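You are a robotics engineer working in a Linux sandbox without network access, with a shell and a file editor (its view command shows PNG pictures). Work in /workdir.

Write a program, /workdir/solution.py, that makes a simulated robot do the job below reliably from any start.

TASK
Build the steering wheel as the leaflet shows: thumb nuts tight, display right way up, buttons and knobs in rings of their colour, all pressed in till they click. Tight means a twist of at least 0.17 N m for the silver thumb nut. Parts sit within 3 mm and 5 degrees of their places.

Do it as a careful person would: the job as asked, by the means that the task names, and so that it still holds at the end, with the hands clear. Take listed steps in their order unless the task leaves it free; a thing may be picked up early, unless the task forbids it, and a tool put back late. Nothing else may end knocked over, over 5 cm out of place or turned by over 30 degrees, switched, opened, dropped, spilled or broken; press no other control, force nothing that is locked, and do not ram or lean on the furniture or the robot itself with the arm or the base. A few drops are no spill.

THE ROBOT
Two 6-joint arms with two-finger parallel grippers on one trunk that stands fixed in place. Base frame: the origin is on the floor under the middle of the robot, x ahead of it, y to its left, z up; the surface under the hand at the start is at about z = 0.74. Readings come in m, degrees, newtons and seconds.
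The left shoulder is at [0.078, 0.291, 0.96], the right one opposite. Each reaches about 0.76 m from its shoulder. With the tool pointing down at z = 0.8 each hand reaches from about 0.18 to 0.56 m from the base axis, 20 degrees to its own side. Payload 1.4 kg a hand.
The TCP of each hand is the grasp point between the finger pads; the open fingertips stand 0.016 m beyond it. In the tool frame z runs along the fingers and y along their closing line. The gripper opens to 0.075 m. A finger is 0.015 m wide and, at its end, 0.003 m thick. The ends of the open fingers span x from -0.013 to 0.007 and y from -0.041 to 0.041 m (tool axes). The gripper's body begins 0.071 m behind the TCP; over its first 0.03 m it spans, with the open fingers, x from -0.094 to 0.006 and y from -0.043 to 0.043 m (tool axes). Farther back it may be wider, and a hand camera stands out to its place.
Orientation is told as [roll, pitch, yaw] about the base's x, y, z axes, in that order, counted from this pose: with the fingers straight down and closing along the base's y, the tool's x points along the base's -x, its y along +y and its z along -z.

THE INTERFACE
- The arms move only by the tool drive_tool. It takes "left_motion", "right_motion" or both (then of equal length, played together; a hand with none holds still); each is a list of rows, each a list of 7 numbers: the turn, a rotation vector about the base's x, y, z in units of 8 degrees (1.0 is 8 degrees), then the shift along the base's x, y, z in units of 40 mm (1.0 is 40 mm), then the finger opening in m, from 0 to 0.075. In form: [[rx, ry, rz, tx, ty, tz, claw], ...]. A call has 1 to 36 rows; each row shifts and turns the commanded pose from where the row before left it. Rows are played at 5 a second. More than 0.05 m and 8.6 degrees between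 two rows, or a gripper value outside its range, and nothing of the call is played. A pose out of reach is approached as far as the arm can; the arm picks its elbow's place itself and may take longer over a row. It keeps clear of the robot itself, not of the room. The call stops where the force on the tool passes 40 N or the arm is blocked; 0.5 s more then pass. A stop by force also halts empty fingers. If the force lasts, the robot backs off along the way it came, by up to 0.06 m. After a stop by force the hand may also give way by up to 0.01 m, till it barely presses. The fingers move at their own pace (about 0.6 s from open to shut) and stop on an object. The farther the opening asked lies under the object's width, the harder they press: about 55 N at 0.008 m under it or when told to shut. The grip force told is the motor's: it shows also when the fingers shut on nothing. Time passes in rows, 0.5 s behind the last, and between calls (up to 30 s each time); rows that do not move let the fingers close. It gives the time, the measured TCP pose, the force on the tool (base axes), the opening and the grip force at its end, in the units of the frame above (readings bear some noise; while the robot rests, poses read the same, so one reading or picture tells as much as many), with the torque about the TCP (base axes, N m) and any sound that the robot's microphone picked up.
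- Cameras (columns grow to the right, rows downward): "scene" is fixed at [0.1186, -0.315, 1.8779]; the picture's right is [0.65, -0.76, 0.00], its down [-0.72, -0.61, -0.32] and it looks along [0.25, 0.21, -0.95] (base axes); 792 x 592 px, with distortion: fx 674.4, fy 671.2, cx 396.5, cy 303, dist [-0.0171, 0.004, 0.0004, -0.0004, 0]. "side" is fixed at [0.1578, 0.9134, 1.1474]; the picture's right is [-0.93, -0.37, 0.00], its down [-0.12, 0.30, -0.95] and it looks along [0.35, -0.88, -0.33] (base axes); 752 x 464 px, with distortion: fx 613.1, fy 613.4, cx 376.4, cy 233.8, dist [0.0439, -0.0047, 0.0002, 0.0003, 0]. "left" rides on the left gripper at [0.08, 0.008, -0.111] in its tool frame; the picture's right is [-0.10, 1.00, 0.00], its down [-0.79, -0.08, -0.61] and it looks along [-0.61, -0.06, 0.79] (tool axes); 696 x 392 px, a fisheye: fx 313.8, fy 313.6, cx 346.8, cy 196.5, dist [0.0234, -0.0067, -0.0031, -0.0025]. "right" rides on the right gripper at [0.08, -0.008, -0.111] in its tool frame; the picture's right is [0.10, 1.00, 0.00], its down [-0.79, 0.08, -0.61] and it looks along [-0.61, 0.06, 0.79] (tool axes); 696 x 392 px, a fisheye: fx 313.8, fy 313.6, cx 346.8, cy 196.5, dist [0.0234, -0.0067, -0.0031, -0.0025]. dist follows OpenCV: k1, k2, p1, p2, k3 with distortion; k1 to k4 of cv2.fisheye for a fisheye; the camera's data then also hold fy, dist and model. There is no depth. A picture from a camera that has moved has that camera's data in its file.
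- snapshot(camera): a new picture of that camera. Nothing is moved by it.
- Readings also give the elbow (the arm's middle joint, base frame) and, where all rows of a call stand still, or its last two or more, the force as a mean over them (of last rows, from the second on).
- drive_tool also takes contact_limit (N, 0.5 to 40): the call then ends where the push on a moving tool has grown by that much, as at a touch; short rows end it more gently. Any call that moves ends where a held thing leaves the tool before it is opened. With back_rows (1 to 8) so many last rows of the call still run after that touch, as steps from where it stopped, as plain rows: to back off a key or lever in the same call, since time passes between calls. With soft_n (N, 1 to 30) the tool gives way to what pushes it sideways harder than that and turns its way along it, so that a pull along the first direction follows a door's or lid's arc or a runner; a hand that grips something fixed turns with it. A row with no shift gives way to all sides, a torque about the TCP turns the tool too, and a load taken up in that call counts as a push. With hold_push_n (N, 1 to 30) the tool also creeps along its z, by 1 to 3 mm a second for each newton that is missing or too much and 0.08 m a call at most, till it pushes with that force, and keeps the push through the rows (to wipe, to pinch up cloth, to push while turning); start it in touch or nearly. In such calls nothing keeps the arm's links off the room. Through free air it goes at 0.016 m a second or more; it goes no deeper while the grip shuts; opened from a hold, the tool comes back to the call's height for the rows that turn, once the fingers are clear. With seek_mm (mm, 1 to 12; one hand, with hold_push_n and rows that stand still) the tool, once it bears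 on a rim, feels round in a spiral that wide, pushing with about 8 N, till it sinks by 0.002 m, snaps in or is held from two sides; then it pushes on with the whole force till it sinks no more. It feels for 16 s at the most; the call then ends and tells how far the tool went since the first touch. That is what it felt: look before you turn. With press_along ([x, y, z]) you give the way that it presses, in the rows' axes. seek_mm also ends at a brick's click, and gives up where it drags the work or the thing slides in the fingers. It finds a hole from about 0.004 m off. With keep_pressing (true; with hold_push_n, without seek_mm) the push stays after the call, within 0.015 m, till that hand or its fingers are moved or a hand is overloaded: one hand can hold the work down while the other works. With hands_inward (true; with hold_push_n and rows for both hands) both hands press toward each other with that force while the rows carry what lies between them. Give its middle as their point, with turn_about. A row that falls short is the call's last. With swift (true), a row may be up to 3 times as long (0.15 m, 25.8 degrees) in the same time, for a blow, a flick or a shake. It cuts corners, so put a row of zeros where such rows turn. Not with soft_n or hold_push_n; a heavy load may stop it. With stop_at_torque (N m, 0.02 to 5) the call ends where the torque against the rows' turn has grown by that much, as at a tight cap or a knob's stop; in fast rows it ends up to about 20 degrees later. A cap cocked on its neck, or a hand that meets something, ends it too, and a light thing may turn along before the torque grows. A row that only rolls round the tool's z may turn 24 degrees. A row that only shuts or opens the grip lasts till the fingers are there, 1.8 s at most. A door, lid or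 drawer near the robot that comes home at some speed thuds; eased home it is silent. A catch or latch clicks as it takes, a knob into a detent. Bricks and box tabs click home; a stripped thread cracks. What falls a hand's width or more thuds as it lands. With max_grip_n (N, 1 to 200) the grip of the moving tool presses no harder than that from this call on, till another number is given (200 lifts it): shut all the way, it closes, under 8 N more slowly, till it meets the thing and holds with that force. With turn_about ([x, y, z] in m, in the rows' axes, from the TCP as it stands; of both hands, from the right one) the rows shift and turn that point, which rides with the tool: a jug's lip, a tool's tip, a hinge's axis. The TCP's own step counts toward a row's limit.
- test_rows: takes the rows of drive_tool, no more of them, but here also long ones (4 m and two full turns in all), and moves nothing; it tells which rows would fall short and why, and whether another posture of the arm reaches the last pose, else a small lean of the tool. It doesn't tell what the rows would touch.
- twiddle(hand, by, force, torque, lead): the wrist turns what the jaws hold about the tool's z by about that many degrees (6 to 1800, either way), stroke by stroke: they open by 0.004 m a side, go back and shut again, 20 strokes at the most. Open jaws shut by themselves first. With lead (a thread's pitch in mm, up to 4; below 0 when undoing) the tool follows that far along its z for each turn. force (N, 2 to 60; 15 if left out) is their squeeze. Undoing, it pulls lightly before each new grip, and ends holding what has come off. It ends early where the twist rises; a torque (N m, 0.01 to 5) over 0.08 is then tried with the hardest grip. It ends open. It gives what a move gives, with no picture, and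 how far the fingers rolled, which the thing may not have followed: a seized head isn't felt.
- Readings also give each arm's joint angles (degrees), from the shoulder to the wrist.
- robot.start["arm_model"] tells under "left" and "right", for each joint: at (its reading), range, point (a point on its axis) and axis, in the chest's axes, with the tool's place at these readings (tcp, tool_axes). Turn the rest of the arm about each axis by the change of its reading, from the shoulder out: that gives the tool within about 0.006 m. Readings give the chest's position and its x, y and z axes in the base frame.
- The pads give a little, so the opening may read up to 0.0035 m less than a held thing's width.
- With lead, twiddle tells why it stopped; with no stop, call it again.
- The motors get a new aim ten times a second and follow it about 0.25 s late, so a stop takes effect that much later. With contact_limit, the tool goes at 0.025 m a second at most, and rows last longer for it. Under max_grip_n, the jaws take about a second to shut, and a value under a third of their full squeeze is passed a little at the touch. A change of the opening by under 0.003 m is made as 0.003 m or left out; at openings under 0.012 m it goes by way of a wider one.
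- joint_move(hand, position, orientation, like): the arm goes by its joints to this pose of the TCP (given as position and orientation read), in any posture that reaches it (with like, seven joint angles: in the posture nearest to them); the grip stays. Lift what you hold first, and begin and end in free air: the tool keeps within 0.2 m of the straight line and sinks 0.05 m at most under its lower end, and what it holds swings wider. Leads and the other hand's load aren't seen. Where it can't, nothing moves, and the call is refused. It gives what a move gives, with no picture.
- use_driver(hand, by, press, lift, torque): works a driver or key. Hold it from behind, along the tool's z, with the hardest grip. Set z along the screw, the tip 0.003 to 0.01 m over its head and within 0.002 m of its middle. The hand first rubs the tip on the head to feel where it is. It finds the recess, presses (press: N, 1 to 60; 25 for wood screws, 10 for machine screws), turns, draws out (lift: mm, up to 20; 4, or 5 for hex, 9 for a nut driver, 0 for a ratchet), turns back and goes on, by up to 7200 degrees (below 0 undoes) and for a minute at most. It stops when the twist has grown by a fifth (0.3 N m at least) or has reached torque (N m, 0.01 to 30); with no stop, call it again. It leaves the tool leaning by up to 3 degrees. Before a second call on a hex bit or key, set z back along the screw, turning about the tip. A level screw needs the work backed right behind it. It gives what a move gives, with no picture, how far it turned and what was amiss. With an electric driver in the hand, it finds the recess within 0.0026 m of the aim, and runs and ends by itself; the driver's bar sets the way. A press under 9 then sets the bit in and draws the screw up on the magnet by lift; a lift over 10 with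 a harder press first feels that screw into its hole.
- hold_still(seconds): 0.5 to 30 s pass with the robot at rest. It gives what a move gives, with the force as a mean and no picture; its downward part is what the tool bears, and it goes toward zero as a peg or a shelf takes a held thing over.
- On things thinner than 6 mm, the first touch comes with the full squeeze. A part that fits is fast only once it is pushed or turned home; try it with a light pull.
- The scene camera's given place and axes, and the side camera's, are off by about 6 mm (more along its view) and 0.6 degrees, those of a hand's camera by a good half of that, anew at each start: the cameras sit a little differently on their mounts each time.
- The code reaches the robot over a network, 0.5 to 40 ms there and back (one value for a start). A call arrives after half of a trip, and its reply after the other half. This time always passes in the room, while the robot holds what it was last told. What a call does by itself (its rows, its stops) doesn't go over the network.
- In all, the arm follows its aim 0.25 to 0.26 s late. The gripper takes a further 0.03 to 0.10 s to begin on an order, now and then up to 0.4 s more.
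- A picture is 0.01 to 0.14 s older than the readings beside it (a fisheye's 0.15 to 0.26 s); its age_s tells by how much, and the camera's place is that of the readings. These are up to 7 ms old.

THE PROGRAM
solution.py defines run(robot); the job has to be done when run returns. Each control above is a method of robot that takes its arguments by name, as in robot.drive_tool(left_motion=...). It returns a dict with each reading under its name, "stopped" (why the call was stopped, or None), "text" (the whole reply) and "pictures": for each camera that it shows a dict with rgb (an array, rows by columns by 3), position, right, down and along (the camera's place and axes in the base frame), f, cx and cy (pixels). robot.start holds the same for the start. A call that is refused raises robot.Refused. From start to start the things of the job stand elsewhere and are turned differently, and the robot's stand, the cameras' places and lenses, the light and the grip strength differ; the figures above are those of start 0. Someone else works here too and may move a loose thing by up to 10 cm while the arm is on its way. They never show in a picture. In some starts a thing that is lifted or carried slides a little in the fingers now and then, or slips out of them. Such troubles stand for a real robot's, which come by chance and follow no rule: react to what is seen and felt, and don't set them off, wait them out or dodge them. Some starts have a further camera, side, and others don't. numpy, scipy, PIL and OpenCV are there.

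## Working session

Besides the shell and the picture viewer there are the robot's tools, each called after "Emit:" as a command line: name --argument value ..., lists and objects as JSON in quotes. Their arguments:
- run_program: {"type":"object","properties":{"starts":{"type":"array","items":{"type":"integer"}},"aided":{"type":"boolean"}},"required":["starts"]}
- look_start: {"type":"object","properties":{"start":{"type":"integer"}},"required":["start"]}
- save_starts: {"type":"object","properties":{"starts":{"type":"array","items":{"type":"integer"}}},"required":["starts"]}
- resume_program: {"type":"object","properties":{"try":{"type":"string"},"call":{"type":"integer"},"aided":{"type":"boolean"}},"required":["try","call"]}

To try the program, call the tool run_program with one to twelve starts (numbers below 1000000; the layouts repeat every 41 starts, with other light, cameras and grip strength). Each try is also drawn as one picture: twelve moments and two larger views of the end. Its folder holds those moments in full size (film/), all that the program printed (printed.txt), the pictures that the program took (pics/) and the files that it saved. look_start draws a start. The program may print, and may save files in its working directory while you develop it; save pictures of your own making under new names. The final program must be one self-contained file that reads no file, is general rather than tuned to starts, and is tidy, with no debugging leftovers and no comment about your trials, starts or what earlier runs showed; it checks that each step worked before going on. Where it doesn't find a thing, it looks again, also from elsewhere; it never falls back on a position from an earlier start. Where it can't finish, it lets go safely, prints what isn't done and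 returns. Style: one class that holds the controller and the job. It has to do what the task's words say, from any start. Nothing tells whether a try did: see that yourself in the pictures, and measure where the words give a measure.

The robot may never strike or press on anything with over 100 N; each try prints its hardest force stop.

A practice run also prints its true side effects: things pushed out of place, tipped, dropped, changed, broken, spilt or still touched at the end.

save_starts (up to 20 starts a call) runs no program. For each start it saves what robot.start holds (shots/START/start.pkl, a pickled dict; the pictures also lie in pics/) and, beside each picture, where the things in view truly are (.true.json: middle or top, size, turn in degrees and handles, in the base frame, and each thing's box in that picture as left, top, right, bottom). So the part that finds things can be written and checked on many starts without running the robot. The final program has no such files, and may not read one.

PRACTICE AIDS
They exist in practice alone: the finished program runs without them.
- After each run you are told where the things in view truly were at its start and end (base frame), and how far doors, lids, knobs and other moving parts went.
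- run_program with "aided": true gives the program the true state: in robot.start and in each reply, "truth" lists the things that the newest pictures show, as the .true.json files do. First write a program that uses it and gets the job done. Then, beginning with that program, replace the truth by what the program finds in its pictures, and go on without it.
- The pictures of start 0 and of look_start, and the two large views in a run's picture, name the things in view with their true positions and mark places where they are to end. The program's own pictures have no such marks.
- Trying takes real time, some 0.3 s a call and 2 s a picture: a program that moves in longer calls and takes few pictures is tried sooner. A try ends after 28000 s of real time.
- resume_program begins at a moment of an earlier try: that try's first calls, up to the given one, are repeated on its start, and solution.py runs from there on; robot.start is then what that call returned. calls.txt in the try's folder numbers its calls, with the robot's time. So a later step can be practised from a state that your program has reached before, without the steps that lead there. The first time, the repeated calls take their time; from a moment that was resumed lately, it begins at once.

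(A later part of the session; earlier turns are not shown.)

```bash
cd /workdir && ls && wc -l src/*.py && cat src/p8_job.py
```

```text
build.py
dev
pics
runs
shots
solution.py
src
src_027
src_029
src_033
src_034
src_035
start0
v
    82 src/p1_geom.py
    87 src/p2_prims.py
   179 src/p3_vision.py
   175 src/p4_arm.py
   386 src/p5_parts.py
   215 src/p6_find.py
   449 src/p7_core.py
   316 src/p8_job.py
   473 src/p9_steps.py
  2362 total

    # ------------------------------------------------------------ moving

    def angles_for(self, hand, T):
        """The joint readings for a true pose; rather than stretch the elbow straight, the tool leans a little."""
        outward = spin("z", heading(T[:3, 3] - shoulder_of(hand)))
        leans = pose(carry(T, PAD)) @ outward @ spin("y", -np.arange(0, 12, 0.2)) @ outward.T @ pose(-carry(T, PAD))
        angles = self.read_angles(hand, leans @ T)
        return angles[np.argmax(np.minimum(angles[:, 2], LOWEST_ANGLES[2] + 0.02))]

    def told_for(self, hand, T):
        return arm_pose(hand, self.angles_for(hand, T))[0]

    def drive(self, hand, path, trust=0.0, **options):
        """Plays a row for each of these read poses. Trust says how far the reading at the end tells where the arm rests."""
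        steps = np.array([step_between(A, B) for A, B in zip([self.aim[hand], *path], path)])
        rows = np.column_stack([np.degrees(steps[:, 3:]) / 8, steps[:, :3] / 0.04, np.full(len(path), self.opening[hand])])
        self.parked.discard(hand)
        for first in range(0, len(rows), 36):
            self.take_reading(self.robot.drive_tool(**{hand + "_motion": rows[first:first + 36].tolist()}, **options))
            if self.reading["stopped"] or any("out of reach" in key for key in self.reading):
                trust = 1.0
                break
        self.aim[hand] = nudge(path[-1], trust * step_between(path[-1], told_tool(self.reading, hand)))
        if self.held and self.held["hand"] == hand and self.reading[hand + "_grip_width"] < 0.55 * self.held["width"]:
            name = self.held["part"]["name"]
            self.let_go(self.where(name))
            self.known.discard(name)
            self.lost.add(name)
            raise Trouble(f"the {name} slipped out of the fingers")
        return self.reading

    def glide(self, hand, T, pace=0.12, trust=0.7, **options):
        """Goes straight to a true pose; pace is the share of a full row that each row may take."""
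        step = step_between(self.aim[hand], self.told_for(hand, T))
        path = [nudge(self.aim[hand], share * step) for share in eased(row_length(step) / pace)]
        return self.drive(hand, path + path[-1:], trust, **options)

    def sink(self, hand, T, pace=0.12):
        """Glides down to a true pose, but no farther than to a firm touch."""
        return self.glide(hand, T, pace, contact_limit=15)

    def obstacles(self, but=()):
        boxes = list(self.blocks)
        for name in sorted(self.known - set(but)):
            if self.carrier[name] is None:
                boxes += boxes_of(self.things[name]["shape"], self.where(name))
        return boxes

    def spikes(self):
        return carry(self.where("jig"), self.things["jig"]["spikes"]) if "jig" in self.known else np.zeros((1, 3))

    def gap_to_robot(self, hand, poses, points):
        """How far these points on the tool stay off the robot, truly and as its readings have it."""
        told = arm_pose(hand, self.read_angles(hand, poses))[0]
        return np.minimum(clearance(poses, points, ROBOT_BOXES, 0.03), clearance(told, points, ROBOT_BOXES, 0.03))

    def travel(self, hand, T):
        """Goes to a true pose by way of the joints, rising and swinging out as far as it takes to clear everything."""
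        points = np.concatenate(gripper_points(self.opening[hand]))
        if self.held and self.held["hand"] == hand:
            part = self.held["part"]
            points = np.concatenate([points, carry(self.value[part["name"]], corners_of(part["shape"])[::3])])
        boxes, ends = self.obstacles(), np.array([self.tool(hand), T])
        best, floor = None, ends[:, 2, 3].min()
        for height, bulge in itertools.product(np.arange(floor, max(floor + 0.01, 1.02), 0.02), (0.0, 0.06)):
            raised = [self.angles_for(hand, lifted(end, height)) for end in ends]
            halfway = self.true_arm(hand, np.mean(raised, 0))[0]
            halfway[:2, 3] += bulge * unit(halfway[:3, 3] - shoulder_of(hand))[:2]
            corners = np.array([self.angles[hand], raised[0], self.read_angles(hand, halfway), raised[1], self.angles_for(hand, T)])
            corners[1:] = np.clip(corners[1:], LOWEST_ANGLES + 0.02, HIGHEST_ANGLES - 0.02)
            legs = [np.linspace(a, b, int(np.degrees(abs(b - a)).max() / 3) + 2)[1:] for a, b in zip(corners, corners[1:])]
            crossing = self.true_arm(hand, np.concatenate([corners[1:2], *legs[1:3]]))[0]
            gap = min(clearance(crossing, points, boxes).min(), lowest(crossing, points).min() - TABLE,
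                      gap_to_spikes(crossing, self.opening[hand], self.spikes()).min(),
                      self.gap_to_robot(hand, crossing, points).min() * 3)
            if best is None or gap > best[0] + 1 * MM:
                best = gap, legs
            if gap > 0.025:
                break
        way = [self.aim[hand], *arm_pose(hand, np.concatenate(best[1]))[0]]
        steps = [step_between(A, B) for A, B in zip(way, way[1:])]
        ends = np.cumsum([row_length(step) for step in steps])
        places = np.interp(eased(ends[-1] / 0.9) * ends[-1], np.r_[0, ends], np.arange(len(way)))
        path = [nudge(way[index], (place - index) * steps[index])
                for place, index in zip(places, np.minimum(places.astype(int), len(steps) - 1))]
        if self.drive(hand, path + path[-1:], 0.4)["stopped"]:
            raise Trouble("the arm was stopped on its way")

    def grasp(self, hand, opening):
        self.opening[hand] = min(opening, WIDE_OPEN)
        return self.drive(hand, [self.aim[hand]])[hand + "_grip_width"]

    def park(self, hand):
        if hand not in self.parked:
            self.travel(hand, tool_pose((0.17, 0.56 * side_of(hand), 0.97), 70 * side_of(hand), 8))
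            self.parked.add(hand)

    def rise(self, hand, height, pace=0.4):
        self.glide(hand, shift(z=height) @ self.tool(hand), pace)

    def withdraw(self, hand):
        """Draws the fingers clear of what they were at; beside the robot's shelf they go on to above it."""
        self.glide(hand, pose(0.04 * way_out(self.tool(hand))) @ self.tool(hand), 0.4)
        x, _, z = self.tool(hand)[:3, 3]
        if x < SHELF_FRONT + 0.08 and z < SHELF_TOP:
            self.glide(hand, lifted(self.tool(hand), SHELF_TOP + 0.02), 0.4)

    def push(self, hand, force, rows=6, **options):
        """Presses straight down with this force."""
        return self.drive(hand, [self.aim[hand]] * rows, 1.0, hold_push_n=force, press_along=[0, 0, -1], **options)

    def touch_down(self, hand, distance):
        """Comes to rest gently on what lies about this far below."""
        floor, rows = self.tool(hand)[2, 3] - distance - 0.012, int(distance / 0.003) + 4
        for _ in range(10):
            height = self.tool(hand)[2, 3]
            self.push(hand, 3, rows)
            rows = 6
            if not floor < self.tool(hand)[2, 3] < height - 1.5 * MM:
                return

    def press(self, hand, name, most):
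        """Presses straight down on a part from a touch, ever harder until it clicks or up to this force, and eases off.
        The wrist is soft, so each joint is aimed beyond its place by as much as it gives under that force."""
        angles = arm_angles(hand, self.aim[hand])
        give = -GIVE * joint_effects(arm_pose(hand, angles)[1], carry(self.aim[hand], PAD))[2]
        for force in range(6, most + 1, 6):
            self.drive(hand, arm_pose(hand, angles + np.outer((force - 3, force, force), give))[0])
            if name in self.clicked or self.reading["stopped"]:
                break
        step = step_between(self.aim[hand], arm_pose(hand, angles + min(force, 7) * give)[0])
        self.drive(hand, [nudge(self.aim[hand], share * step) for share in eased(row_length(step) / 0.3)], 1.0)

    # ------------------------------------------------------------ planning

    def ease(self, hand, poses, openings, boxes, rise=0.035):
        """How easily the hand takes each of these poses and rises from it: 1 with room to spare, below 0 not at all."""
        room = np.minimum(*(joint_room(self.read_angles(hand, shift(z=z) @ poses)) for z in (0.0, rise)))
        result = np.minimum(room / 16, 1.0)
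        sizes = np.round(np.broadcast_to(openings, len(poses)) / 0.003)
        for size in np.unique(sizes[result > 0]):
            chosen = (result > 0) & (sizes == size)
            tools, (tips, shanks, body) = poses[chosen], gripper_points(size * 0.003)
            finger_gap = np.minimum.reduce([clearance(shift(z=3 * MM) @ tools, tips, boxes, 0.005), lowest(tools, tips) - TABLE + 3 * MM,
                                            clearance(tools, shanks, boxes, 0.005), lowest(tools, shanks) - TABLE + 1 * MM])
            body_gap = np.minimum.reduce([clearance(tools, body, boxes, 0.016), lowest(tools, body) - TABLE,
                                          gap_to_spikes(tools, size * 0.003, self.spikes()) - 3 * MM,
                                          self.gap_to_robot(hand, tools, np.concatenate([tips, shanks, body])) - 4 * MM])
            result[chosen] = np.minimum.reduce([result[chosen], finger_gap / 0.004, body_gap / 0.015])
        return result

    def is_blind(self, hand, poses):
        """Whether the hand's camera does not see these poses of the tool from a little over them."""
        return is_behind_shelf((poses @ self.value[hand + " camera"])[..., :3, 3] + 0.022 * UP, poses[..., :3, 3])

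    def costs(self, hand, places, ways, boxes, spare=SPARE, least=0.1, rise=0.035):
        """What it costs to hold a part at each place in each of these ways, with the fingers open by spare more."""
        poses = (places[:, None] @ ways["poses"]).reshape(-1, 4, 4)
        ease = self.ease(hand, poses, opening_for(poses, np.tile(ways["widths"], len(places)), spare), boxes, rise)
        cost = 1.5 * (1 - ease) ** 2 + 0.06 * abs(arm_angles(hand, poses)[:, 5]) + np.where(ease > least, 0.0, np.inf)
        cost += 0.5 * self.is_blind(hand, poses)
        return cost.reshape(len(places), len(ways["poses"]))

    def taking_costs(self, hand, part, places, ways, boxes):
        """The same for a part's own holds, which are made for a part that stands about level or for a round one that lies."""
        suits = np.where(ways["lying"], lies(part, places)[:, None], places[:, 2:3, 2] > (0.97 if "core" in part else 0.8))
        return np.where(suits, self.costs(hand, places, ways, boxes) + ways["fault"], np.inf)

    def seats(self, part):
        return self.seat_of(part) @ spin("z", part["turns"])

    def seating_costs(self, hand, part, ways, boxes):
        """What it costs to seat a part in each of its turns and each of these ways."""
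        raised = {**ways, "poses": shift(z=overhang(ways)) @ ways["poses"]}
        engages = (ways["poses"][:, 2, 2] < -0.22) & (overhang(ways) < part["depth"] - 1.5 * MM)
        return np.where(engages, self.costs(hand, self.seats(part), raised, boxes, 0.008, 0.22, min(part["depth"] + 0.007, 0.035)), np.inf)

    def assembly(self, part):
        """Boxes around all that is built before a part's turn."""
        earlier = self.parts[:[item["name"] for item in self.parts].index(part["name"])]
        return [box for item in earlier if item["kind"] != part["kind"] or item["kind"] == "plate"
                for box in boxes_of(item["shape"], self.seat_of(item))]

    def free_places(self, part):
        """Poses on bare bench, among the other things and in reach, in which a part may be laid down.
        One that is too far over to be stood up is tipped so far that it falls the right way."""
        points, corners = GRID[::6, ::6].reshape(-1, 3), corners_of(part["shape"])
        size = np.linalg.norm(corners[:, :2], axis=1).max()
        boxes = self.obstacles([part["name"]]) + self.assembly(self.parts[-1]) + ROBOT_BOXES
        room = cv2.distanceTransform(self.bare.astype(np.uint8), cv2.DIST_L2, 5)[::6, ::6].ravel() * GRID_STEP
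        room = np.minimum(room, clearance(pose(points), np.zeros((1, 3)), boxes, 0.2))
        reach = np.min([abs(np.linalg.norm((points - shoulder_of(hand))[:, :2], axis=1) - 0.33) for hand in HANDS], axis=0)
        merit = np.where((room > 0.022 + 0.3 * size) & (reach < 0.25), np.minimum(room - size, 0.045) - reach / 10, -np.inf)
        rests = [part["rests"][index] for index in part["lay"]]
        uprightness = self.resting(part)[2, 2]
        if is_round(part) and uprightness < -0.5:
            rests.append(shift(z=2 * MM) @ rests[-1] @ spin("y", 13))
        elif is_long(part) and uprightness < 0.6:
            tipped = spin("x", np.array([52, -52, 90, -90])) if uprightness > -0.5 else spin("y", np.array([62, -62, 73, -73, 180]))
            rests += list(shift(z=6 * MM - lowest(tipped, corners)) @ tipped)
        rests = [spin("z", yaw) @ rest for rest in rests for yaw in ((0,) if is_round(part) and not lies(part, rest) else range(0, 360, 20))]
        places = []
        while len(places) < 24 * len(rests) and merit.max() > -np.inf:
            point = points[merit.argmax()]
            places += [pose(point) @ rest for rest in rests]
            merit[np.linalg.norm(points - point, axis=1) < 0.055] = -np.inf
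        places = np.array(places).reshape(-1, 4, 4)
        return places[clearance(places, np.concatenate([corners, corners / 2]), boxes) > 0.014]

    def stopovers(self, part, boxes):
        """Free places for a part, and what it costs to bring it from each to its seat, with one more stop at most."""
        places, ways, tables = self.free_places(part), part["holds"], []
        for hand in HANDS:
            seating, useful = self.seating_costs(hand, part, ways, boxes).min(0), ways["lying"].copy()
            for cost in (seating + ways["fault"], ways["fault"] + 0.3 * self.random.random(len(seating))):
                useful[np.argsort(cost)[:40]] = True
            tables.append((self.taking_costs(hand, part, places, some(ways, useful), boxes), seating[useful]))
        taking, seating = (np.concatenate(column, -1) for column in zip(*tables))
        onward = (taking + (taking + seating).min(1, keepdims=True)).min(0, initial=np.inf) + DETOUR
        return places, (taking + np.minimum(seating, onward)).min(1) + DETOUR

    def plan(self, part, aside, favourite=None):
        """The hand and the hold to take a part with, for its seat or for a place from which it is easier to; None if there is none."""
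        T, now = self.resting(part), self.obstacles([part["name"]])
        later, options = now + self.assembly(part) * aside, []

        def offer(hand, ways, costs, straight):
            costs = costs + 0.3 * (favourite == other(hand))
            for failed_hand, failed in self.failed_holds[part["name"]]:
                costs += 0.8 * (failed_hand == hand) * (np.linalg.norm((T @ ways["poses"] - failed) * (1, 1, 1, 30), axis=(1, 2)) < 0.7)
            if len(costs):
                options.append({**some(ways, costs.argmin()), "hand": hand, "cost": costs.min(), "straight": straight})

        def cheapest():
            return min(options, key=lambda option: option["cost"], default={"cost": np.inf})

        taking = {hand: self.taking_costs(hand, part, T[None], part["holds"], now)[0] for hand in HANDS}
        for hand in HANDS * (not aside):
            offer(hand, part["holds"], taking[hand] + self.seating_costs(hand, part, part["holds"], now).min(0), True)
        if cheapest()["cost"] > DETOUR + 0.4 and min(costs.min() for costs in taking.values()) < np.inf:
            places, remaining = self.stopovers(part, later)
            for hand in HANDS:
                best = np.argsort(taking[hand])[:min(60, np.isfinite(taking[hand]).sum())]
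                laying = self.costs(hand, places, some(part["holds"], best), later) + remaining[:, None]
                offer(hand, some(part["holds"], best), taking[hand][best] + laying.min(0, initial=np.inf), False)
        if cheapest()["cost"] > 2.2 and "core" in part:
            ways = rough_holds(part, T, top_under(T[:3, 3], self.tops(part))[0])
            for hand in HANDS:
                offer(hand, ways, self.costs(hand, T[None], ways, now)[0] + ways["fault"] + 2.0, False)
        return cheapest() if cheapest()["cost"] < np.inf else None

    def plan_load(self, aside):
        """Where to take the held part: a free place, or None for its seat."""
        hand, part = self.held["hand"], self.held["part"]
        way, boxes = self.load_way(), self.obstacles() + self.assembly(part) * aside
        straight = self.seating_costs(hand, part, way, boxes).min() if self.held["square"] and not aside else np.inf
        if straight < 1.0:
            return None
        places, remaining = self.stopovers(part, boxes)
        laying = self.costs(hand, places, way, boxes)[:, 0] + np.minimum(remaining, 9.0 - 4 * places[:, 2, 2])
        falls = is_long(part) * (places[:, 2, 2] < 0.9)
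        laying += 20 * falls * (0.05 - clearance(places, corners_of(part["shape"]), boxes))
        for tried in self.tried_places[part["name"]]:
            laying += 0.5 * (np.linalg.norm((places - tried) * (1, 1, 1, 10), axis=(1, 2)) < 0.7)
        if min(straight, laying.min(initial=np.inf)) == np.inf:
            raise Trouble(f"the {part['name']} is held askew")
        return None if straight < laying.min(initial=np.inf) else places[laying.argmin()]

    def plan_drag(self, part):
        """The hand, its first pose and its way for dragging a part, and where that part will end as it trails behind.
        The taller the part, the nearer its middle the fingers must bear, or it tips."""
        T, boxes, corners = self.resting(part), self.obstacles([part["name"]]), corners_of(part["shape"])
        top, long = np.r_[self.centre(part)[:2], carry(T, corners)[:, 2].max()], is_long(part)
        rim, drags, options = np.zeros((1, 3)), [], []
        if "top" in part and T[2, 2] > 0.9:
            outline, height, _ = part["top"]
            rim = (carry(T, halo(outline, height, -8)) - top) * (1, 1, 0)
            rim *= (30 - height) * MM / max(abs(rim).max(), 0.03)
        for angle, length, share in itertools.product(range(0, 360, 15), (0.03, 0.05, 0.07), (1, -1 if long else 0.4)):
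            move = carry(spin("z", angle), (length, 0, 0))
            lead = share * (unit(T[:3, 0] * (1, 1, 0)) * 0.028 if long else rim[np.argmax(rim @ move)])
            tail, path = top - lead, []
            for spot in np.linspace(top + lead, top + lead + move, 8):
                tail = spot - unit(spot - tail) * 2 * np.linalg.norm(lead)
                path.append(pose(spot) @ spin("z", long * (heading(spot - tail) - heading(lead))) @ pose(-top - lead) @ T)
            gaps = clearance(np.array(path), corners, boxes, 0.004)
            if gaps.min() >= gaps[0] and unit(lead) @ unit(move) > -0.4:
                for hand in HANDS:
                    out = (path[-1][:3, 3] - shoulder_of(hand)) * (1, 1, 0)
                    effort = abs(np.linalg.norm(out) - 0.35) + 0.07 * long * abs(unit(out) @ path[-1][:3, 1])
                    drags.append((effort + 0.01 * self.random.random(), hand, top + lead, move, path[-1]))
        leans = touching(tool_pose((0, 0, 0), *combinations(range(0, 360, 15), range(-20, 51, 10), range(-70, 71, 10))))
        for effort, hand, spot, move, end in sorted(drags, key=lambda drag: drag[0])[:24]:
            costs = self.costs(hand, pose(np.linspace(spot, spot + move, 3)), {"poses": leans, "widths": np.zeros(len(leans))}, boxes, 0.0)
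            costs = costs.max(0) + leans[:, 2, 2]
            options.append((costs.min() + 30 * effort, hand, pose(spot) @ leans[costs.argmin()], move, end))
        best = min(options, key=lambda option: option[0], default=[np.inf])
        if best[0] == np.inf:
            raise Trouble(f"no hand reaches the {part['name']}")
        return best[1:]

    def load_way(self):
        return one_way(inverse(self.value[self.held["part"]["name"]]), self.held["width"])

    def is_hemmed_in(self, part):
        """Whether what is built before a part's turn would cover it or make it hard to take."""
        gone = [item["name"] for item in self.parts if item["kind"] != part["kind"] or item["kind"] == "plate"] + [part["name"]]
        now, built, T = self.obstacles(gone), self.assembly(part), self.resting(part)
        rough = rough_holds(part, T, top_under(T[:3, 3], self.tops(part))[0]) if "core" in part else some(part["holds"], [])

        def easiest(boxes):
            return min(np.r_[self.taking_costs(hand, part, T[None], part["holds"], boxes)[0],
                             self.costs(hand, T[None], rough, boxes)[0] + rough["fault"] + DETOUR].min() for hand in HANDS)

        return clearance(T[None], corners_of(part["shape"]), built)[0] < 0.002 or easiest(now + built) >= max(easiest(now) + 0.3, 1.0)
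```

```bash
cd /workdir && cat src/p9_steps.py
```

```text
    # ------------------------------------------------------------ taking and laying down

    def locate(self, part, aside):
        """Looks closely at a part with the hand that is to take it, and gives the plan for that."""
        if part["name"] not in self.known:
            twins = [item for item in self.parts if item["kind"] == part["kind"] in ("nut", "grip") and item["name"] not in self.seated]
            self.lost |= {item["name"] for item in twins}
            self.search(twins or [part])
        if part["name"] not in self.known:
            raise Trouble(f"the {part['name']} is nowhere to be seen")
        way, looked = self.plan(part, aside), []
        hand = way["hand"] if way else min(HANDS, key=lambda hand: np.linalg.norm(self.centre(part) - shoulder_of(hand)))
        while hand not in looked:
            looked.append(hand)
            self.take_turn(hand)
            self.inspect(hand, part)
            way = self.plan(part, aside, hand)
            hand = way["hand"] if way else hand
        self.take_turn(hand)
        return way

    def approach(self, hand, name, hold, opening):
        """Brings the tool to just over a pose on a thing, looking at that thing on the way down."""
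        def above(height):
            T = self.resting(self.things[name]) @ hold
            return pose(height * way_out(T)) @ T

        self.grasp(hand, opening)
        self.travel(hand, above(0.045))
        for height in (0.022, 0.011):
            if not self.see(hand, name) and not self.is_blind(hand, above(0.0)):
                raise Trouble(f"the {name} does not show under the fingers")
            self.sink(hand, above(height), 0.15)
        return above

    def hover(self, hand, T, point):
        """Creeps up to a true pose until this point on the tool is over its place, and gives the step that is left there."""
        for _ in range(4):
            self.sink(hand, T, 0.05)
            miss = step_between(self.tool(hand) @ pose(point), T @ pose(point))
            if np.linalg.norm(miss[:2]) < 1 * MM:
                break
        return miss

    def draw_out(self, hand, part):
        """Moves a part that has just been taken out from under the work or the robot's shelf."""
        T = self.where(part["name"])
        higher = [name for name in self.seated if self.where(name)[2, 3] > T[2, 3] + 5 * MM]
        boxes = self.obstacles(self.known - set(higher))[len(self.blocks):] + ROBOT_BOXES
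        angles, lengths = combinations(range(0, 360, 30), np.arange(0, 0.06, 0.005))
        moves = pose(spin("z", angles)[:, :3, 0] * lengths[:, None])
        gaps = clearance(moves @ T, corners_of(part["shape"]), boxes, 0.012)
        best = np.argmax(gaps - lengths / 10)
        if lengths[best] > 0:
            self.rise(hand, 0.009, 0.2)
            self.glide(hand, moves[best] @ self.tool(hand), 0.2)

    def pick(self, part, way):
        """Takes a part in the planned way, lifts it and sees how it sits in the fingers."""
        name, hand, hold = part["name"], way["hand"], self.resting(part) @ way["poses"]
        opening = float(opening_for(hold, way["widths"]))
        self.failed_holds[name].append((hand, hold))
        above = self.approach(hand, name, way["poses"], opening)
        self.sink(hand, above(0.0))
        if self.tool(hand)[2, 3] > above(0.007)[2, 3]:
            raise Trouble(f"the fingers met something beside the {name}")
        source, width = self.resting(part), self.grasp(hand, 0.0)
        in_hand = inverse(self.tool(hand)) @ source
        least = 2 * part["core"][2] if is_long(part) else part["holds"]["widths"].min()
        if not 0.8 * least - 1 * MM < width < 1.1 * way["widths"] + 3 * MM:
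            self.grasp(hand, opening)
            if width < 3 * MM:
                self.false_places.append(self.centre(part))
            raise Trouble(f"the fingers did not shut on the {name}")
        self.believe(name, in_hand, spread_of(1.5, 1.5, 1.5, 2, 3, 2), hand)
        self.overturned -= {name} - self.misfits
        self.misfits.discard(name)
        self.held = {"hand": hand, "part": part, "width": width, "source": source, "taken at": self.tool(hand), "square": False}
        if source[2, 3] > TABLE + 0.018 and source[2, 2] > 0.995 and "blocks" in part:
            self.blocks.append(box_around(carry(source, at_height(part["blocks"], 0) * MM), heading(source[:3, 0])))
        self.draw_out(hand, part)
        self.rise(hand, 0.035, 0.3)
        self.held["width"] = self.reading[hand + "_grip_width"]
        view, square = self.snap(hand), squared(part, in_hand, self.held["width"])
        if square is not None:
            to_beat = -1.0 if alike(part, in_hand, square) else self.measure(view, name)["merit"] - 0.1
            self.believe(name, square, spread_of(1.5, 1.0, 1.5, 1.5, 3, 1.5), hand)
            self.held["square"] = self.measure(view, name)["merit"] > to_beat
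        if not self.held["square"]:
            self.believe(name, in_hand, spread_of(1.5, 1.5, 1.5, 3, 3, 3), hand)
        seen = self.observe(view, name, SLIDE if self.held["square"] else spread_of(3, 3, 3, 12, 12, 12))
        if not seen or name in self.lost and source[2, 3] > TABLE + 0.015 and self.measure(view, name)["merit"] < 0.75:
            self.held["square"] = False
        self.failed_holds[name].pop()
        self.clicked.discard(name)

    def drag(self, part):
        """Draws a part that no hand can take into easier reach, with the shut fingers on its top."""
        name, T = part["name"], self.resting(part)
        hand, start, move, end = self.plan_drag(part)
        self.take_turn(hand)
        above = self.approach(hand, name, inverse(T) @ start, 0.0)
        self.hover(hand, shift(z=5 * MM) @ above(0.0), PAD)
        self.touch_down(hand, 0.005)
        self.glide(hand, pose(1.15 * move) @ self.tool(hand), 0.1, 1.0, hold_push_n=5, press_along=[0, 0, -1])
        self.withdraw(hand)
        self.believe(name, end, spread_of(20, 20, 3, 5, 5, 20))

    def load_at(self, T, height=0.0):
        """The tool's pose that puts the held part this high over the pose T."""
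        return shift(z=height) @ T @ inverse(self.value[self.held["part"]["name"]])

    def let_go(self, T):
        """The held part is at T from now on."""
        self.believe(self.held["part"]["name"], T, spread_of(3, 3, 3, 3, 3, 5), anchor=self.held["hand"] + " fingers")
        self.held = None

    def release(self, T):
        hand, width = self.held["hand"], self.held["width"]
        self.let_go(T)
        self.grasp(hand, width + 0.011)
        self.withdraw(hand)

    def lay_down(self, place):
        """Sets the held part down at this pose, by feel."""
        hand, name = self.held["hand"], self.held["part"]["name"]
        self.tried_places[name].append(place)
        self.travel(hand, self.load_at(place, 0.03))
        self.observe(self.snap(hand), name, SLIDE)
        self.sink(hand, self.load_at(place, 0.012))
        self.touch_down(hand, 0.012)
        if self.where(name)[2, 3] > place[2, 3] + 0.01:
            self.blocks.append(box_around(carry(place, corners_of(self.things[name]["shape"]))))
            raise Trouble(f"something is in the way under the {name}")
        self.release(place)

    # ------------------------------------------------------------ seating

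    def see_base(self, view):
        return self.observe(view, self.base(), spread_of(0.6, 0.6, 0.3, 0.2, 0.2, 0.5))

    def look_at_work(self, hand):
        """Measures the held part and the work in one view, and tells whether the work showed."""
        view, name = self.snap(hand), self.held["part"]["name"]
        self.loosen(name, spread_of(0.2, 0.1, 0.2, 0.2, 0.4, 0.2))
        self.observe(view, name, SLIDE)
        return self.see_base(view)

    def height_over_seat(self):
        """How high the held part is over its seat, as read and as seen; the arm may be bent by a load, so nothing is learnt."""
        hand, part = self.held["hand"], self.held["part"]
        value, spread = dict(self.value), self.spread.copy()
        read = step_between(self.seat_of(part), self.where(part["name"]))
        self.loosen(hand + " play", np.eye(6) * PLAY ** 2)
        self.look_at_work(hand)
        seen = step_between(self.seat_of(part), self.where(part["name"]))
        self.value, self.spread = value, spread
        return (read[2] + seen[2]) / 2 if np.linalg.norm(seen[:2]) < 8 * MM else np.inf

    def insert(self):
        """Brings the held part over its seat, lets it find its way in, and tries to press it home."""
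        hand, part = self.held["hand"], self.held["part"]
        name, depth, plate = part["name"], part["depth"], part["kind"] == "plate"
        proud = 0.0 if plate else max(part["proud"], overhang(self.load_way())[0])
        twist = spin("z", part["turns"][self.seating_costs(hand, part, self.load_way(), self.obstacles()).argmin()])

        def above(height):
            """A leaning tool slides forward when it touches, so it aims a little short."""
            T = self.load_at(self.seat_of(part) @ twist, depth + height)
            return shift(*-4 * MM * T[:2, 2] * np.linalg.norm(T[:2, 2])) @ T

        def is_in(share):
            return name in self.clicked or self.height_over_seat() < proud + share * (depth - proud)

        def goes_in(share):
            if not is_in(share):
                return False
            if part["kind"] not in CLICKING or name in self.clicked:
                return True
            self.press(hand, name, 30)
            return is_in(0.35)

        top = max(0.04, self.seat_of(part)[2, 3] + 0.085 - (above(0.0) @ self.value[hand + " camera"])[2, 3])
        self.travel(hand, above(top))
        self.brought.add(name)
        for width in (5, 7, 9, 9):
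            seen = self.look_at_work(hand)
            for height in (top / 2, 0.009):
                self.sink(hand, above(height), 0.15)
                seen |= self.look_at_work(hand)
            if not seen:
                self.distrust(hand)
                raise Trouble(f"the seat of the {name} does not show")
            aside = shift(*self.random.normal(0, 1.3 * MM, 2) * (plate and width > 5))
            miss = self.hover(hand, aside @ above(0.004), self.value[name][:3, 3])
            if np.linalg.norm(miss[:2]) < 4 * MM and np.linalg.norm(miss[3:]) < math.radians(9):
                self.touch_down(hand, depth - proud + 0.004)
                if goes_in(0.35):
                    return
                self.push(hand, 8, 2, seek_mm=width)
                if goes_in(0.4 if plate else 0.55):
                    return
                self.push(hand, 2)
            self.rise(hand, max(above(0.7 * top)[2, 3] - self.tool(hand)[2, 3], 0.005), 0.15)
        raise Trouble(f"the {name} does not go in")

    def seat(self):
        """Seats the held part and lets it go."""
        hand, part = self.held["hand"], self.held["part"]
        self.insert()
        self.push(hand, 2)
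        self.release(self.where(part["name"]))
        return hand

    def seen_at_seat(self, hand, part):
        """How far a part is seen from its seat, in the room's axes; None where it does not show there."""
        view = self.snap(hand)
        self.see_base(view)
        view["camera"], seat = self.where(hand + " camera"), self.seat_of(part)
        screens, doubt = self.screens(view, part["name"]), spread_of(0.6, 0.6, 4, 1.5, 1.5, 1)
        fits = [fit_shape(view, part["shape"], seat, doubt, screens, 6, shift(z=z) @ seat) for z in np.arange(0, 0.013, 0.003)]
        fits = [fit for fit in fits if fit["share"] > part["shows"] and fit["count"] > 15 and fit["pose"][2, 3] > seat[2, 3] - 4.5 * MM]
        return step_between(seat, max(fits, key=lambda fit: fit["share"])["pose"]) if fits else None

    def confirm(self, hand, part):
        """Counts a part as seated if it is seen down at its seat, from where the hand is or from elsewhere; gives its height there."""
        name = part["name"]
        self.seated.pop(name, None)
        self.known.add(name)
        self.believe(name, self.seat_of(part), spread_of(0.5, 0.5, 0.3, 0.15, 0.15, 1), anchor=self.base())
        for yaw in (None, 50, -50):
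            if yaw is not None:
                self.look_at(hand, self.seat_of(part)[:3, 3], yaw, 20, 0.17 + np.linalg.norm(corners_of(part["shape"]), axis=1).max())
            off = self.seen_at_seat(hand, part)
            if off is not None and off[2] < part["proud"] + 3 * MM:
                self.seated[name] = off[2]
                return off[2]
        self.false_places.append(self.centre(part))
        raise Trouble(f"the {name} does not sit at its seat")

    def reject(self, part):
        """A part sits wrongly at its seat, and has to come off again."""
        del self.seated[part["name"]]
        self.misfits.add(part["name"])

    def press_home(self, part):
        """Presses on a seated part with the shut fingers until it clicks, and gives the hand that did.
        Leaning fingers slide forward as they press, so they begin short of its middle."""
        _, half_width, height = corners_of(part["shape"]).max(0)
        point = self.seat_of(part)[:3, 3] + height * UP
        leans = touching(tool_pose((0, 0, 0), *combinations(ANY_TURN, range(-12, 51, 6))))
        ahead = leans[:, :3, 2] * (1, 1, 0)
        leans = pose(-0.9 * half_width * ahead * np.linalg.norm(ahead, axis=1, keepdims=True)) @ leans
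        way = {"poses": leans, "widths": np.zeros(len(leans))}
        costs = {hand: self.costs(hand, pose([point + 4 * MM * UP]), way, self.obstacles(), 0.0)[0] + 3 * leans[:, 2, 2]
                 + 0.2 * (hand in self.parked) for hand in HANDS}
        hand = min(HANDS, key=lambda hand: costs[hand].min())
        if costs[hand].min() == np.inf:
            raise Trouble(f"no hand can press the {part['name']}")
        on_base = inverse(self.where(self.base())) @ pose(point) @ leans[costs[hand].argmin()]
        self.take_turn(hand)
        self.approach(hand, self.base(), on_base, 0.0)
        self.touch_down(hand, 0.011)
        if part["name"] not in self.clicked:
            self.press(hand, part["name"], 54)
        self.rise(hand, 0.045)
        return hand

    # ------------------------------------------------------------ tightening

    def plan_strokes(self, part):
        """The hand, its hold on a nut that is on its stud, and the yaw about which it can turn that nut and by how much."""
        boxes, options = self.obstacles([part["name"]]), []
        for hand, hold in itertools.product(HANDS, holds([((0, 0), 0, 22, 0)], [5.5], range(2, 57, 4))["poses"]):
            place = pose(self.seat_of(part)[:3, 3])
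            yaws = heading(place[:3, 3] - shoulder_of(hand)) + np.arange(-115, 116, 5)
            free = self.ease(hand, place @ spin("z", yaws) @ hold, 0.036, boxes) > 0.4
            for good, run in itertools.groupby(zip(yaws, free), lambda pair: pair[1]):
                span = [yaw for yaw, _ in run]
                merit = min(span[-1] - span[0], 180) + 200 * -hold[2, 2] - 30 * (hand in self.parked)
                if good and span[-1] - span[0] >= 20:
                    options.append((merit, hand, hold, np.mean(span), min(span[-1] - span[0], 180) / 2))
        if not options:
            raise Trouble(f"no hand can turn the {part['name']}")
        return max(options, key=lambda option: option[0])[1:]

    def tighten(self, part):
        """Runs a nut down stroke by stroke, and tightens it until it holds well over the twist that is asked."""
        name, to_go = part["name"], self.seated[part["name"]] / MM * 360
        if to_go < 2 * 360 and name not in self.efforts:
            self.reject(part)
            self.overturned.add(name)
            raise Trouble(f"the {name} went on upside down")
        hand, hold, middle, most = self.plan_strokes(part)
        rate = 14 * min(1.0, 0.1 / (0.06 + 0.22 * np.linalg.norm(hold[:2, 2])))
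        squeeze, yaw, turned, tight = 0.018, middle, 0.0, False

        def at(angle):
            return pose(self.seat_of(part)[:3, 3]) @ spin("z", angle) @ hold

        def swing(start, end, opening, wait, pace=rate, trust=0.0, **options):
            """Turns the hand about the nut. Open fingers go a little higher, clear of the clamp plate; shut ones bear down on a nut that has not caught."""
            self.opening[hand] = opening
            shares = np.r_[np.zeros(wait), eased(abs(end - start) / pace), [1.0, 1.0] * (trust > 0)]
            lifts = np.where(np.arange(len(shares)) < len(shares) - 2, 4 * MM * (trust > 0), 0.0)
            lifts -= 3 * MM * np.minimum(2 * shares, 1.0) * (opening < 0.03 and turned < 200)
            path = [self.told_for(hand, shift(z=lift) @ at(start + share * (end - start))) for share, lift in zip(shares, lifts)]
            self.drive(hand, path, trust, swift=True, **options)
            return (start + end) / 2 + wrap(heading(self.tool(hand)[:3, 1]) - heading(at((start + end) / 2)[:3, 1]))

        def twists(opening, enough=np.inf):
            """The greatest twist at the wrist after any of some short steps."""
            steps, found = middle + np.linspace(1, -1, 5) * min(20, most), []
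            swing(yaw, steps[0], 0.036, 2, trust=0.4)
            for start, end in zip(steps, steps[1:]):
                reached = swing(start, end, opening, 3 * (not found), 5)
                found.append(self.reading[hand + "_torque"][2])
                if found[-1] > enough or (enough < np.inf and not holds_the_nut()):
                    break
            return reached, max(found)

        def holds_the_nut():
            return self.reading[hand + "_grip_width"] > 0.0193 and self.reading[hand + "_gripper_force"] > 5

        self.take_turn(hand)
        self.approach(hand, self.base(), inverse(self.where(self.base())) @ at(yaw), 0.036)
        self.sink(hand, at(yaw))
        yaw, idle = twists(0.036)
        near_end = name in self.efforts
        self.efforts.append(name)
        while turned < to_go + 4.5 * 360:
            if near_end:
                yaw, twist = twists(squeeze - 3.5 * MM, idle + 0.3)
                tight = twist > idle + 0.3 and holds_the_nut()
                if tight or not holds_the_nut():
                    break
            half = most if turned > 80 else min(most, 25)
            swing(yaw, middle + half, 0.036, 2, trust=0.4)
            yaw = swing(middle + half, middle - half, squeeze, 2, stop_at_torque=0.24)
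            turned += max(middle + half - yaw, 20)
            if self.reading[hand + "_grip_width"] < squeeze + 0.5 * MM and not holds_the_nut():
                break
            squeeze += np.clip((self.reading[hand + "_gripper_force"] - 24) * 0.07 * MM, -0.5 * MM, 0.5 * MM)
            near_end = self.reading["stopped"] or self.reading[hand + "_torque"][2] > idle + 0.2 or turned > min(to_go, 6.3 * 360)
        self.grasp(hand, 0.036)
        self.rise(hand, 0.04)
        if self.confirm(hand, part) > 3 * MM or not tight:
            raise Trouble(f"the {name} is not tight")

    # ------------------------------------------------------------ the job

    def recover(self):
        """Gets the hands clear, and lays down what they hold: at a free place, or else where it was taken."""
        for hand in HANDS:
            if hand not in self.parked:
                self.withdraw(hand)
        if self.held:
            try:
                place = self.plan_load(True)
            except Trouble:
                place = self.held["source"]
                if self.costs(self.held["hand"], place[None], self.load_way(), [], 0.0, -0.3).min() == np.inf:
                    place = self.held["taken at"] @ self.value[self.held["part"]["name"]]
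            self.lay_down(place)

    def set_down(self):
        """Sets the held part down on whatever is under it."""
        for _ in range(2):
            self.touch_down(self.held["hand"], 0.08)
        self.release(self.where(self.held["part"]["name"]))

    def attempt(self, action, *arguments):
        """Tells whether an action went without trouble."""
        try:
            action(*arguments)
        except (Trouble, self.robot.Refused) as trouble:
            print(f"Trouble: {trouble}.")
            return False
        return True

    def advance(self, part, aside):
        """Moves a part on by one step: within reach, to a better place, or to its seat and fast."""
        name = part["name"]
        if name not in self.seated:
            aside = aside or name in self.misfits
            way = self.locate(part, aside)
            if np.linalg.norm(self.where(name)[:3, 3] - self.seat_of(part)[:3, 3]) < part["proud"] + 3 * MM and not aside:
                hand = min(HANDS, key=lambda hand: hand in self.parked)
            elif way is None:
                return self.drag(part)
            else:
                self.pick(part, way)
                place = self.plan_load(aside)
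                if place is not None:
                    return self.lay_down(place)
                hand = self.seat()
            self.confirm(hand, part)
        if part["kind"] == "nut":
            self.tighten(part)
        elif part["kind"] in CLICKING and name not in self.clicked:
            self.confirm(self.press_home(part), part)
            self.efforts.append(name)
            if name not in self.clicked:
                if self.efforts.count(name) % 3 == 0:
                    self.reject(part)
                raise Trouble(f"the {name} did not click")
        self.done.append(name)

    def work_on(self, part, aside=False):
        """Advances a part and tells whether that went well; if not, gets ready for another try."""
        went_well = self.attempt(self.advance, part, aside)
        if not went_well and not any(self.attempt(self.recover) for _ in range(3)) and self.held:
            self.set_down()
        return went_well

    def survey(self):
        self.search(self.fixtures + self.parts)
        if "jig" not in self.known:
            raise Trouble("the jig is nowhere to be seen")
        corners = np.concatenate([carry(self.where(name), corners_of(self.things[name]["shape"])) for name in self.known])
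        among = np.zeros(self.bare.shape, np.uint8)
        cv2.fillConvexPoly(among, cv2.convexHull(((corners - GRID[0, 0])[:, :2] / GRID_STEP).astype(np.int32)), 1)
        self.bare &= among > 0

    def fit(self, parts):
        """Fits the parts of one step, in any order; one that gives trouble waits for the others."""
        waiting = [part for part in parts if part["name"] not in self.done]
        while waiting:
            part = waiting.pop(0)
            name, went_well = part["name"], self.work_on(part)
            self.patience[name] -= 1 if went_well else 2
            if name not in self.done and self.patience[name] > 0:
                waiting.insert(0 if went_well else len(waiting), part)
            elif name not in self.done and part["kind"] == "plate":
                raise Trouble(f"the {name} could not be fitted")
            elif name not in self.done and name not in self.seated:
                self.known.discard(name)

    def check_over(self):
        """Looks at the pressed parts once more; one that has come loose or is not at its seat is not done."""
        for part in self.parts:
            if part["kind"] in CLICKING and part["name"] in self.done:
                hand = min(HANDS, key=lambda hand: hand in self.parked)
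                if not (part["name"] in self.clicked and self.attempt(self.confirm, hand, part)):
                    self.done.remove(part["name"])

    def build(self):
        self.survey()
        for part in self.parts:
            for _ in range(4):
                if part["name"] not in self.known or "blocks" in part or not self.is_hemmed_in(part):
                    break
                self.work_on(part, aside=True)
        for _, step in itertools.groupby(self.parts, lambda part: part["name"] if part["kind"] == "plate" else part["kind"]):
            self.fit(step)
        self.check_over()
        self.patience = {name: max(left, 6) for name, left in self.patience.items()}
        self.fit(self.parts)

    def run(self):
        self.attempt(self.build)
        if self.held:
            self.attempt(self.set_down)
        for hand in HANDS:
            if not self.attempt(self.park, hand):
                self.attempt(self.rise, hand, 0.1)
        missing = [part["name"] for part in self.parts if part["name"] not in self.done]
        print("Not done: " + ", ".join(missing) + "." if missing else "The steering wheel is built.")


def run(robot):
    WheelBuilder(robot).run()
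```

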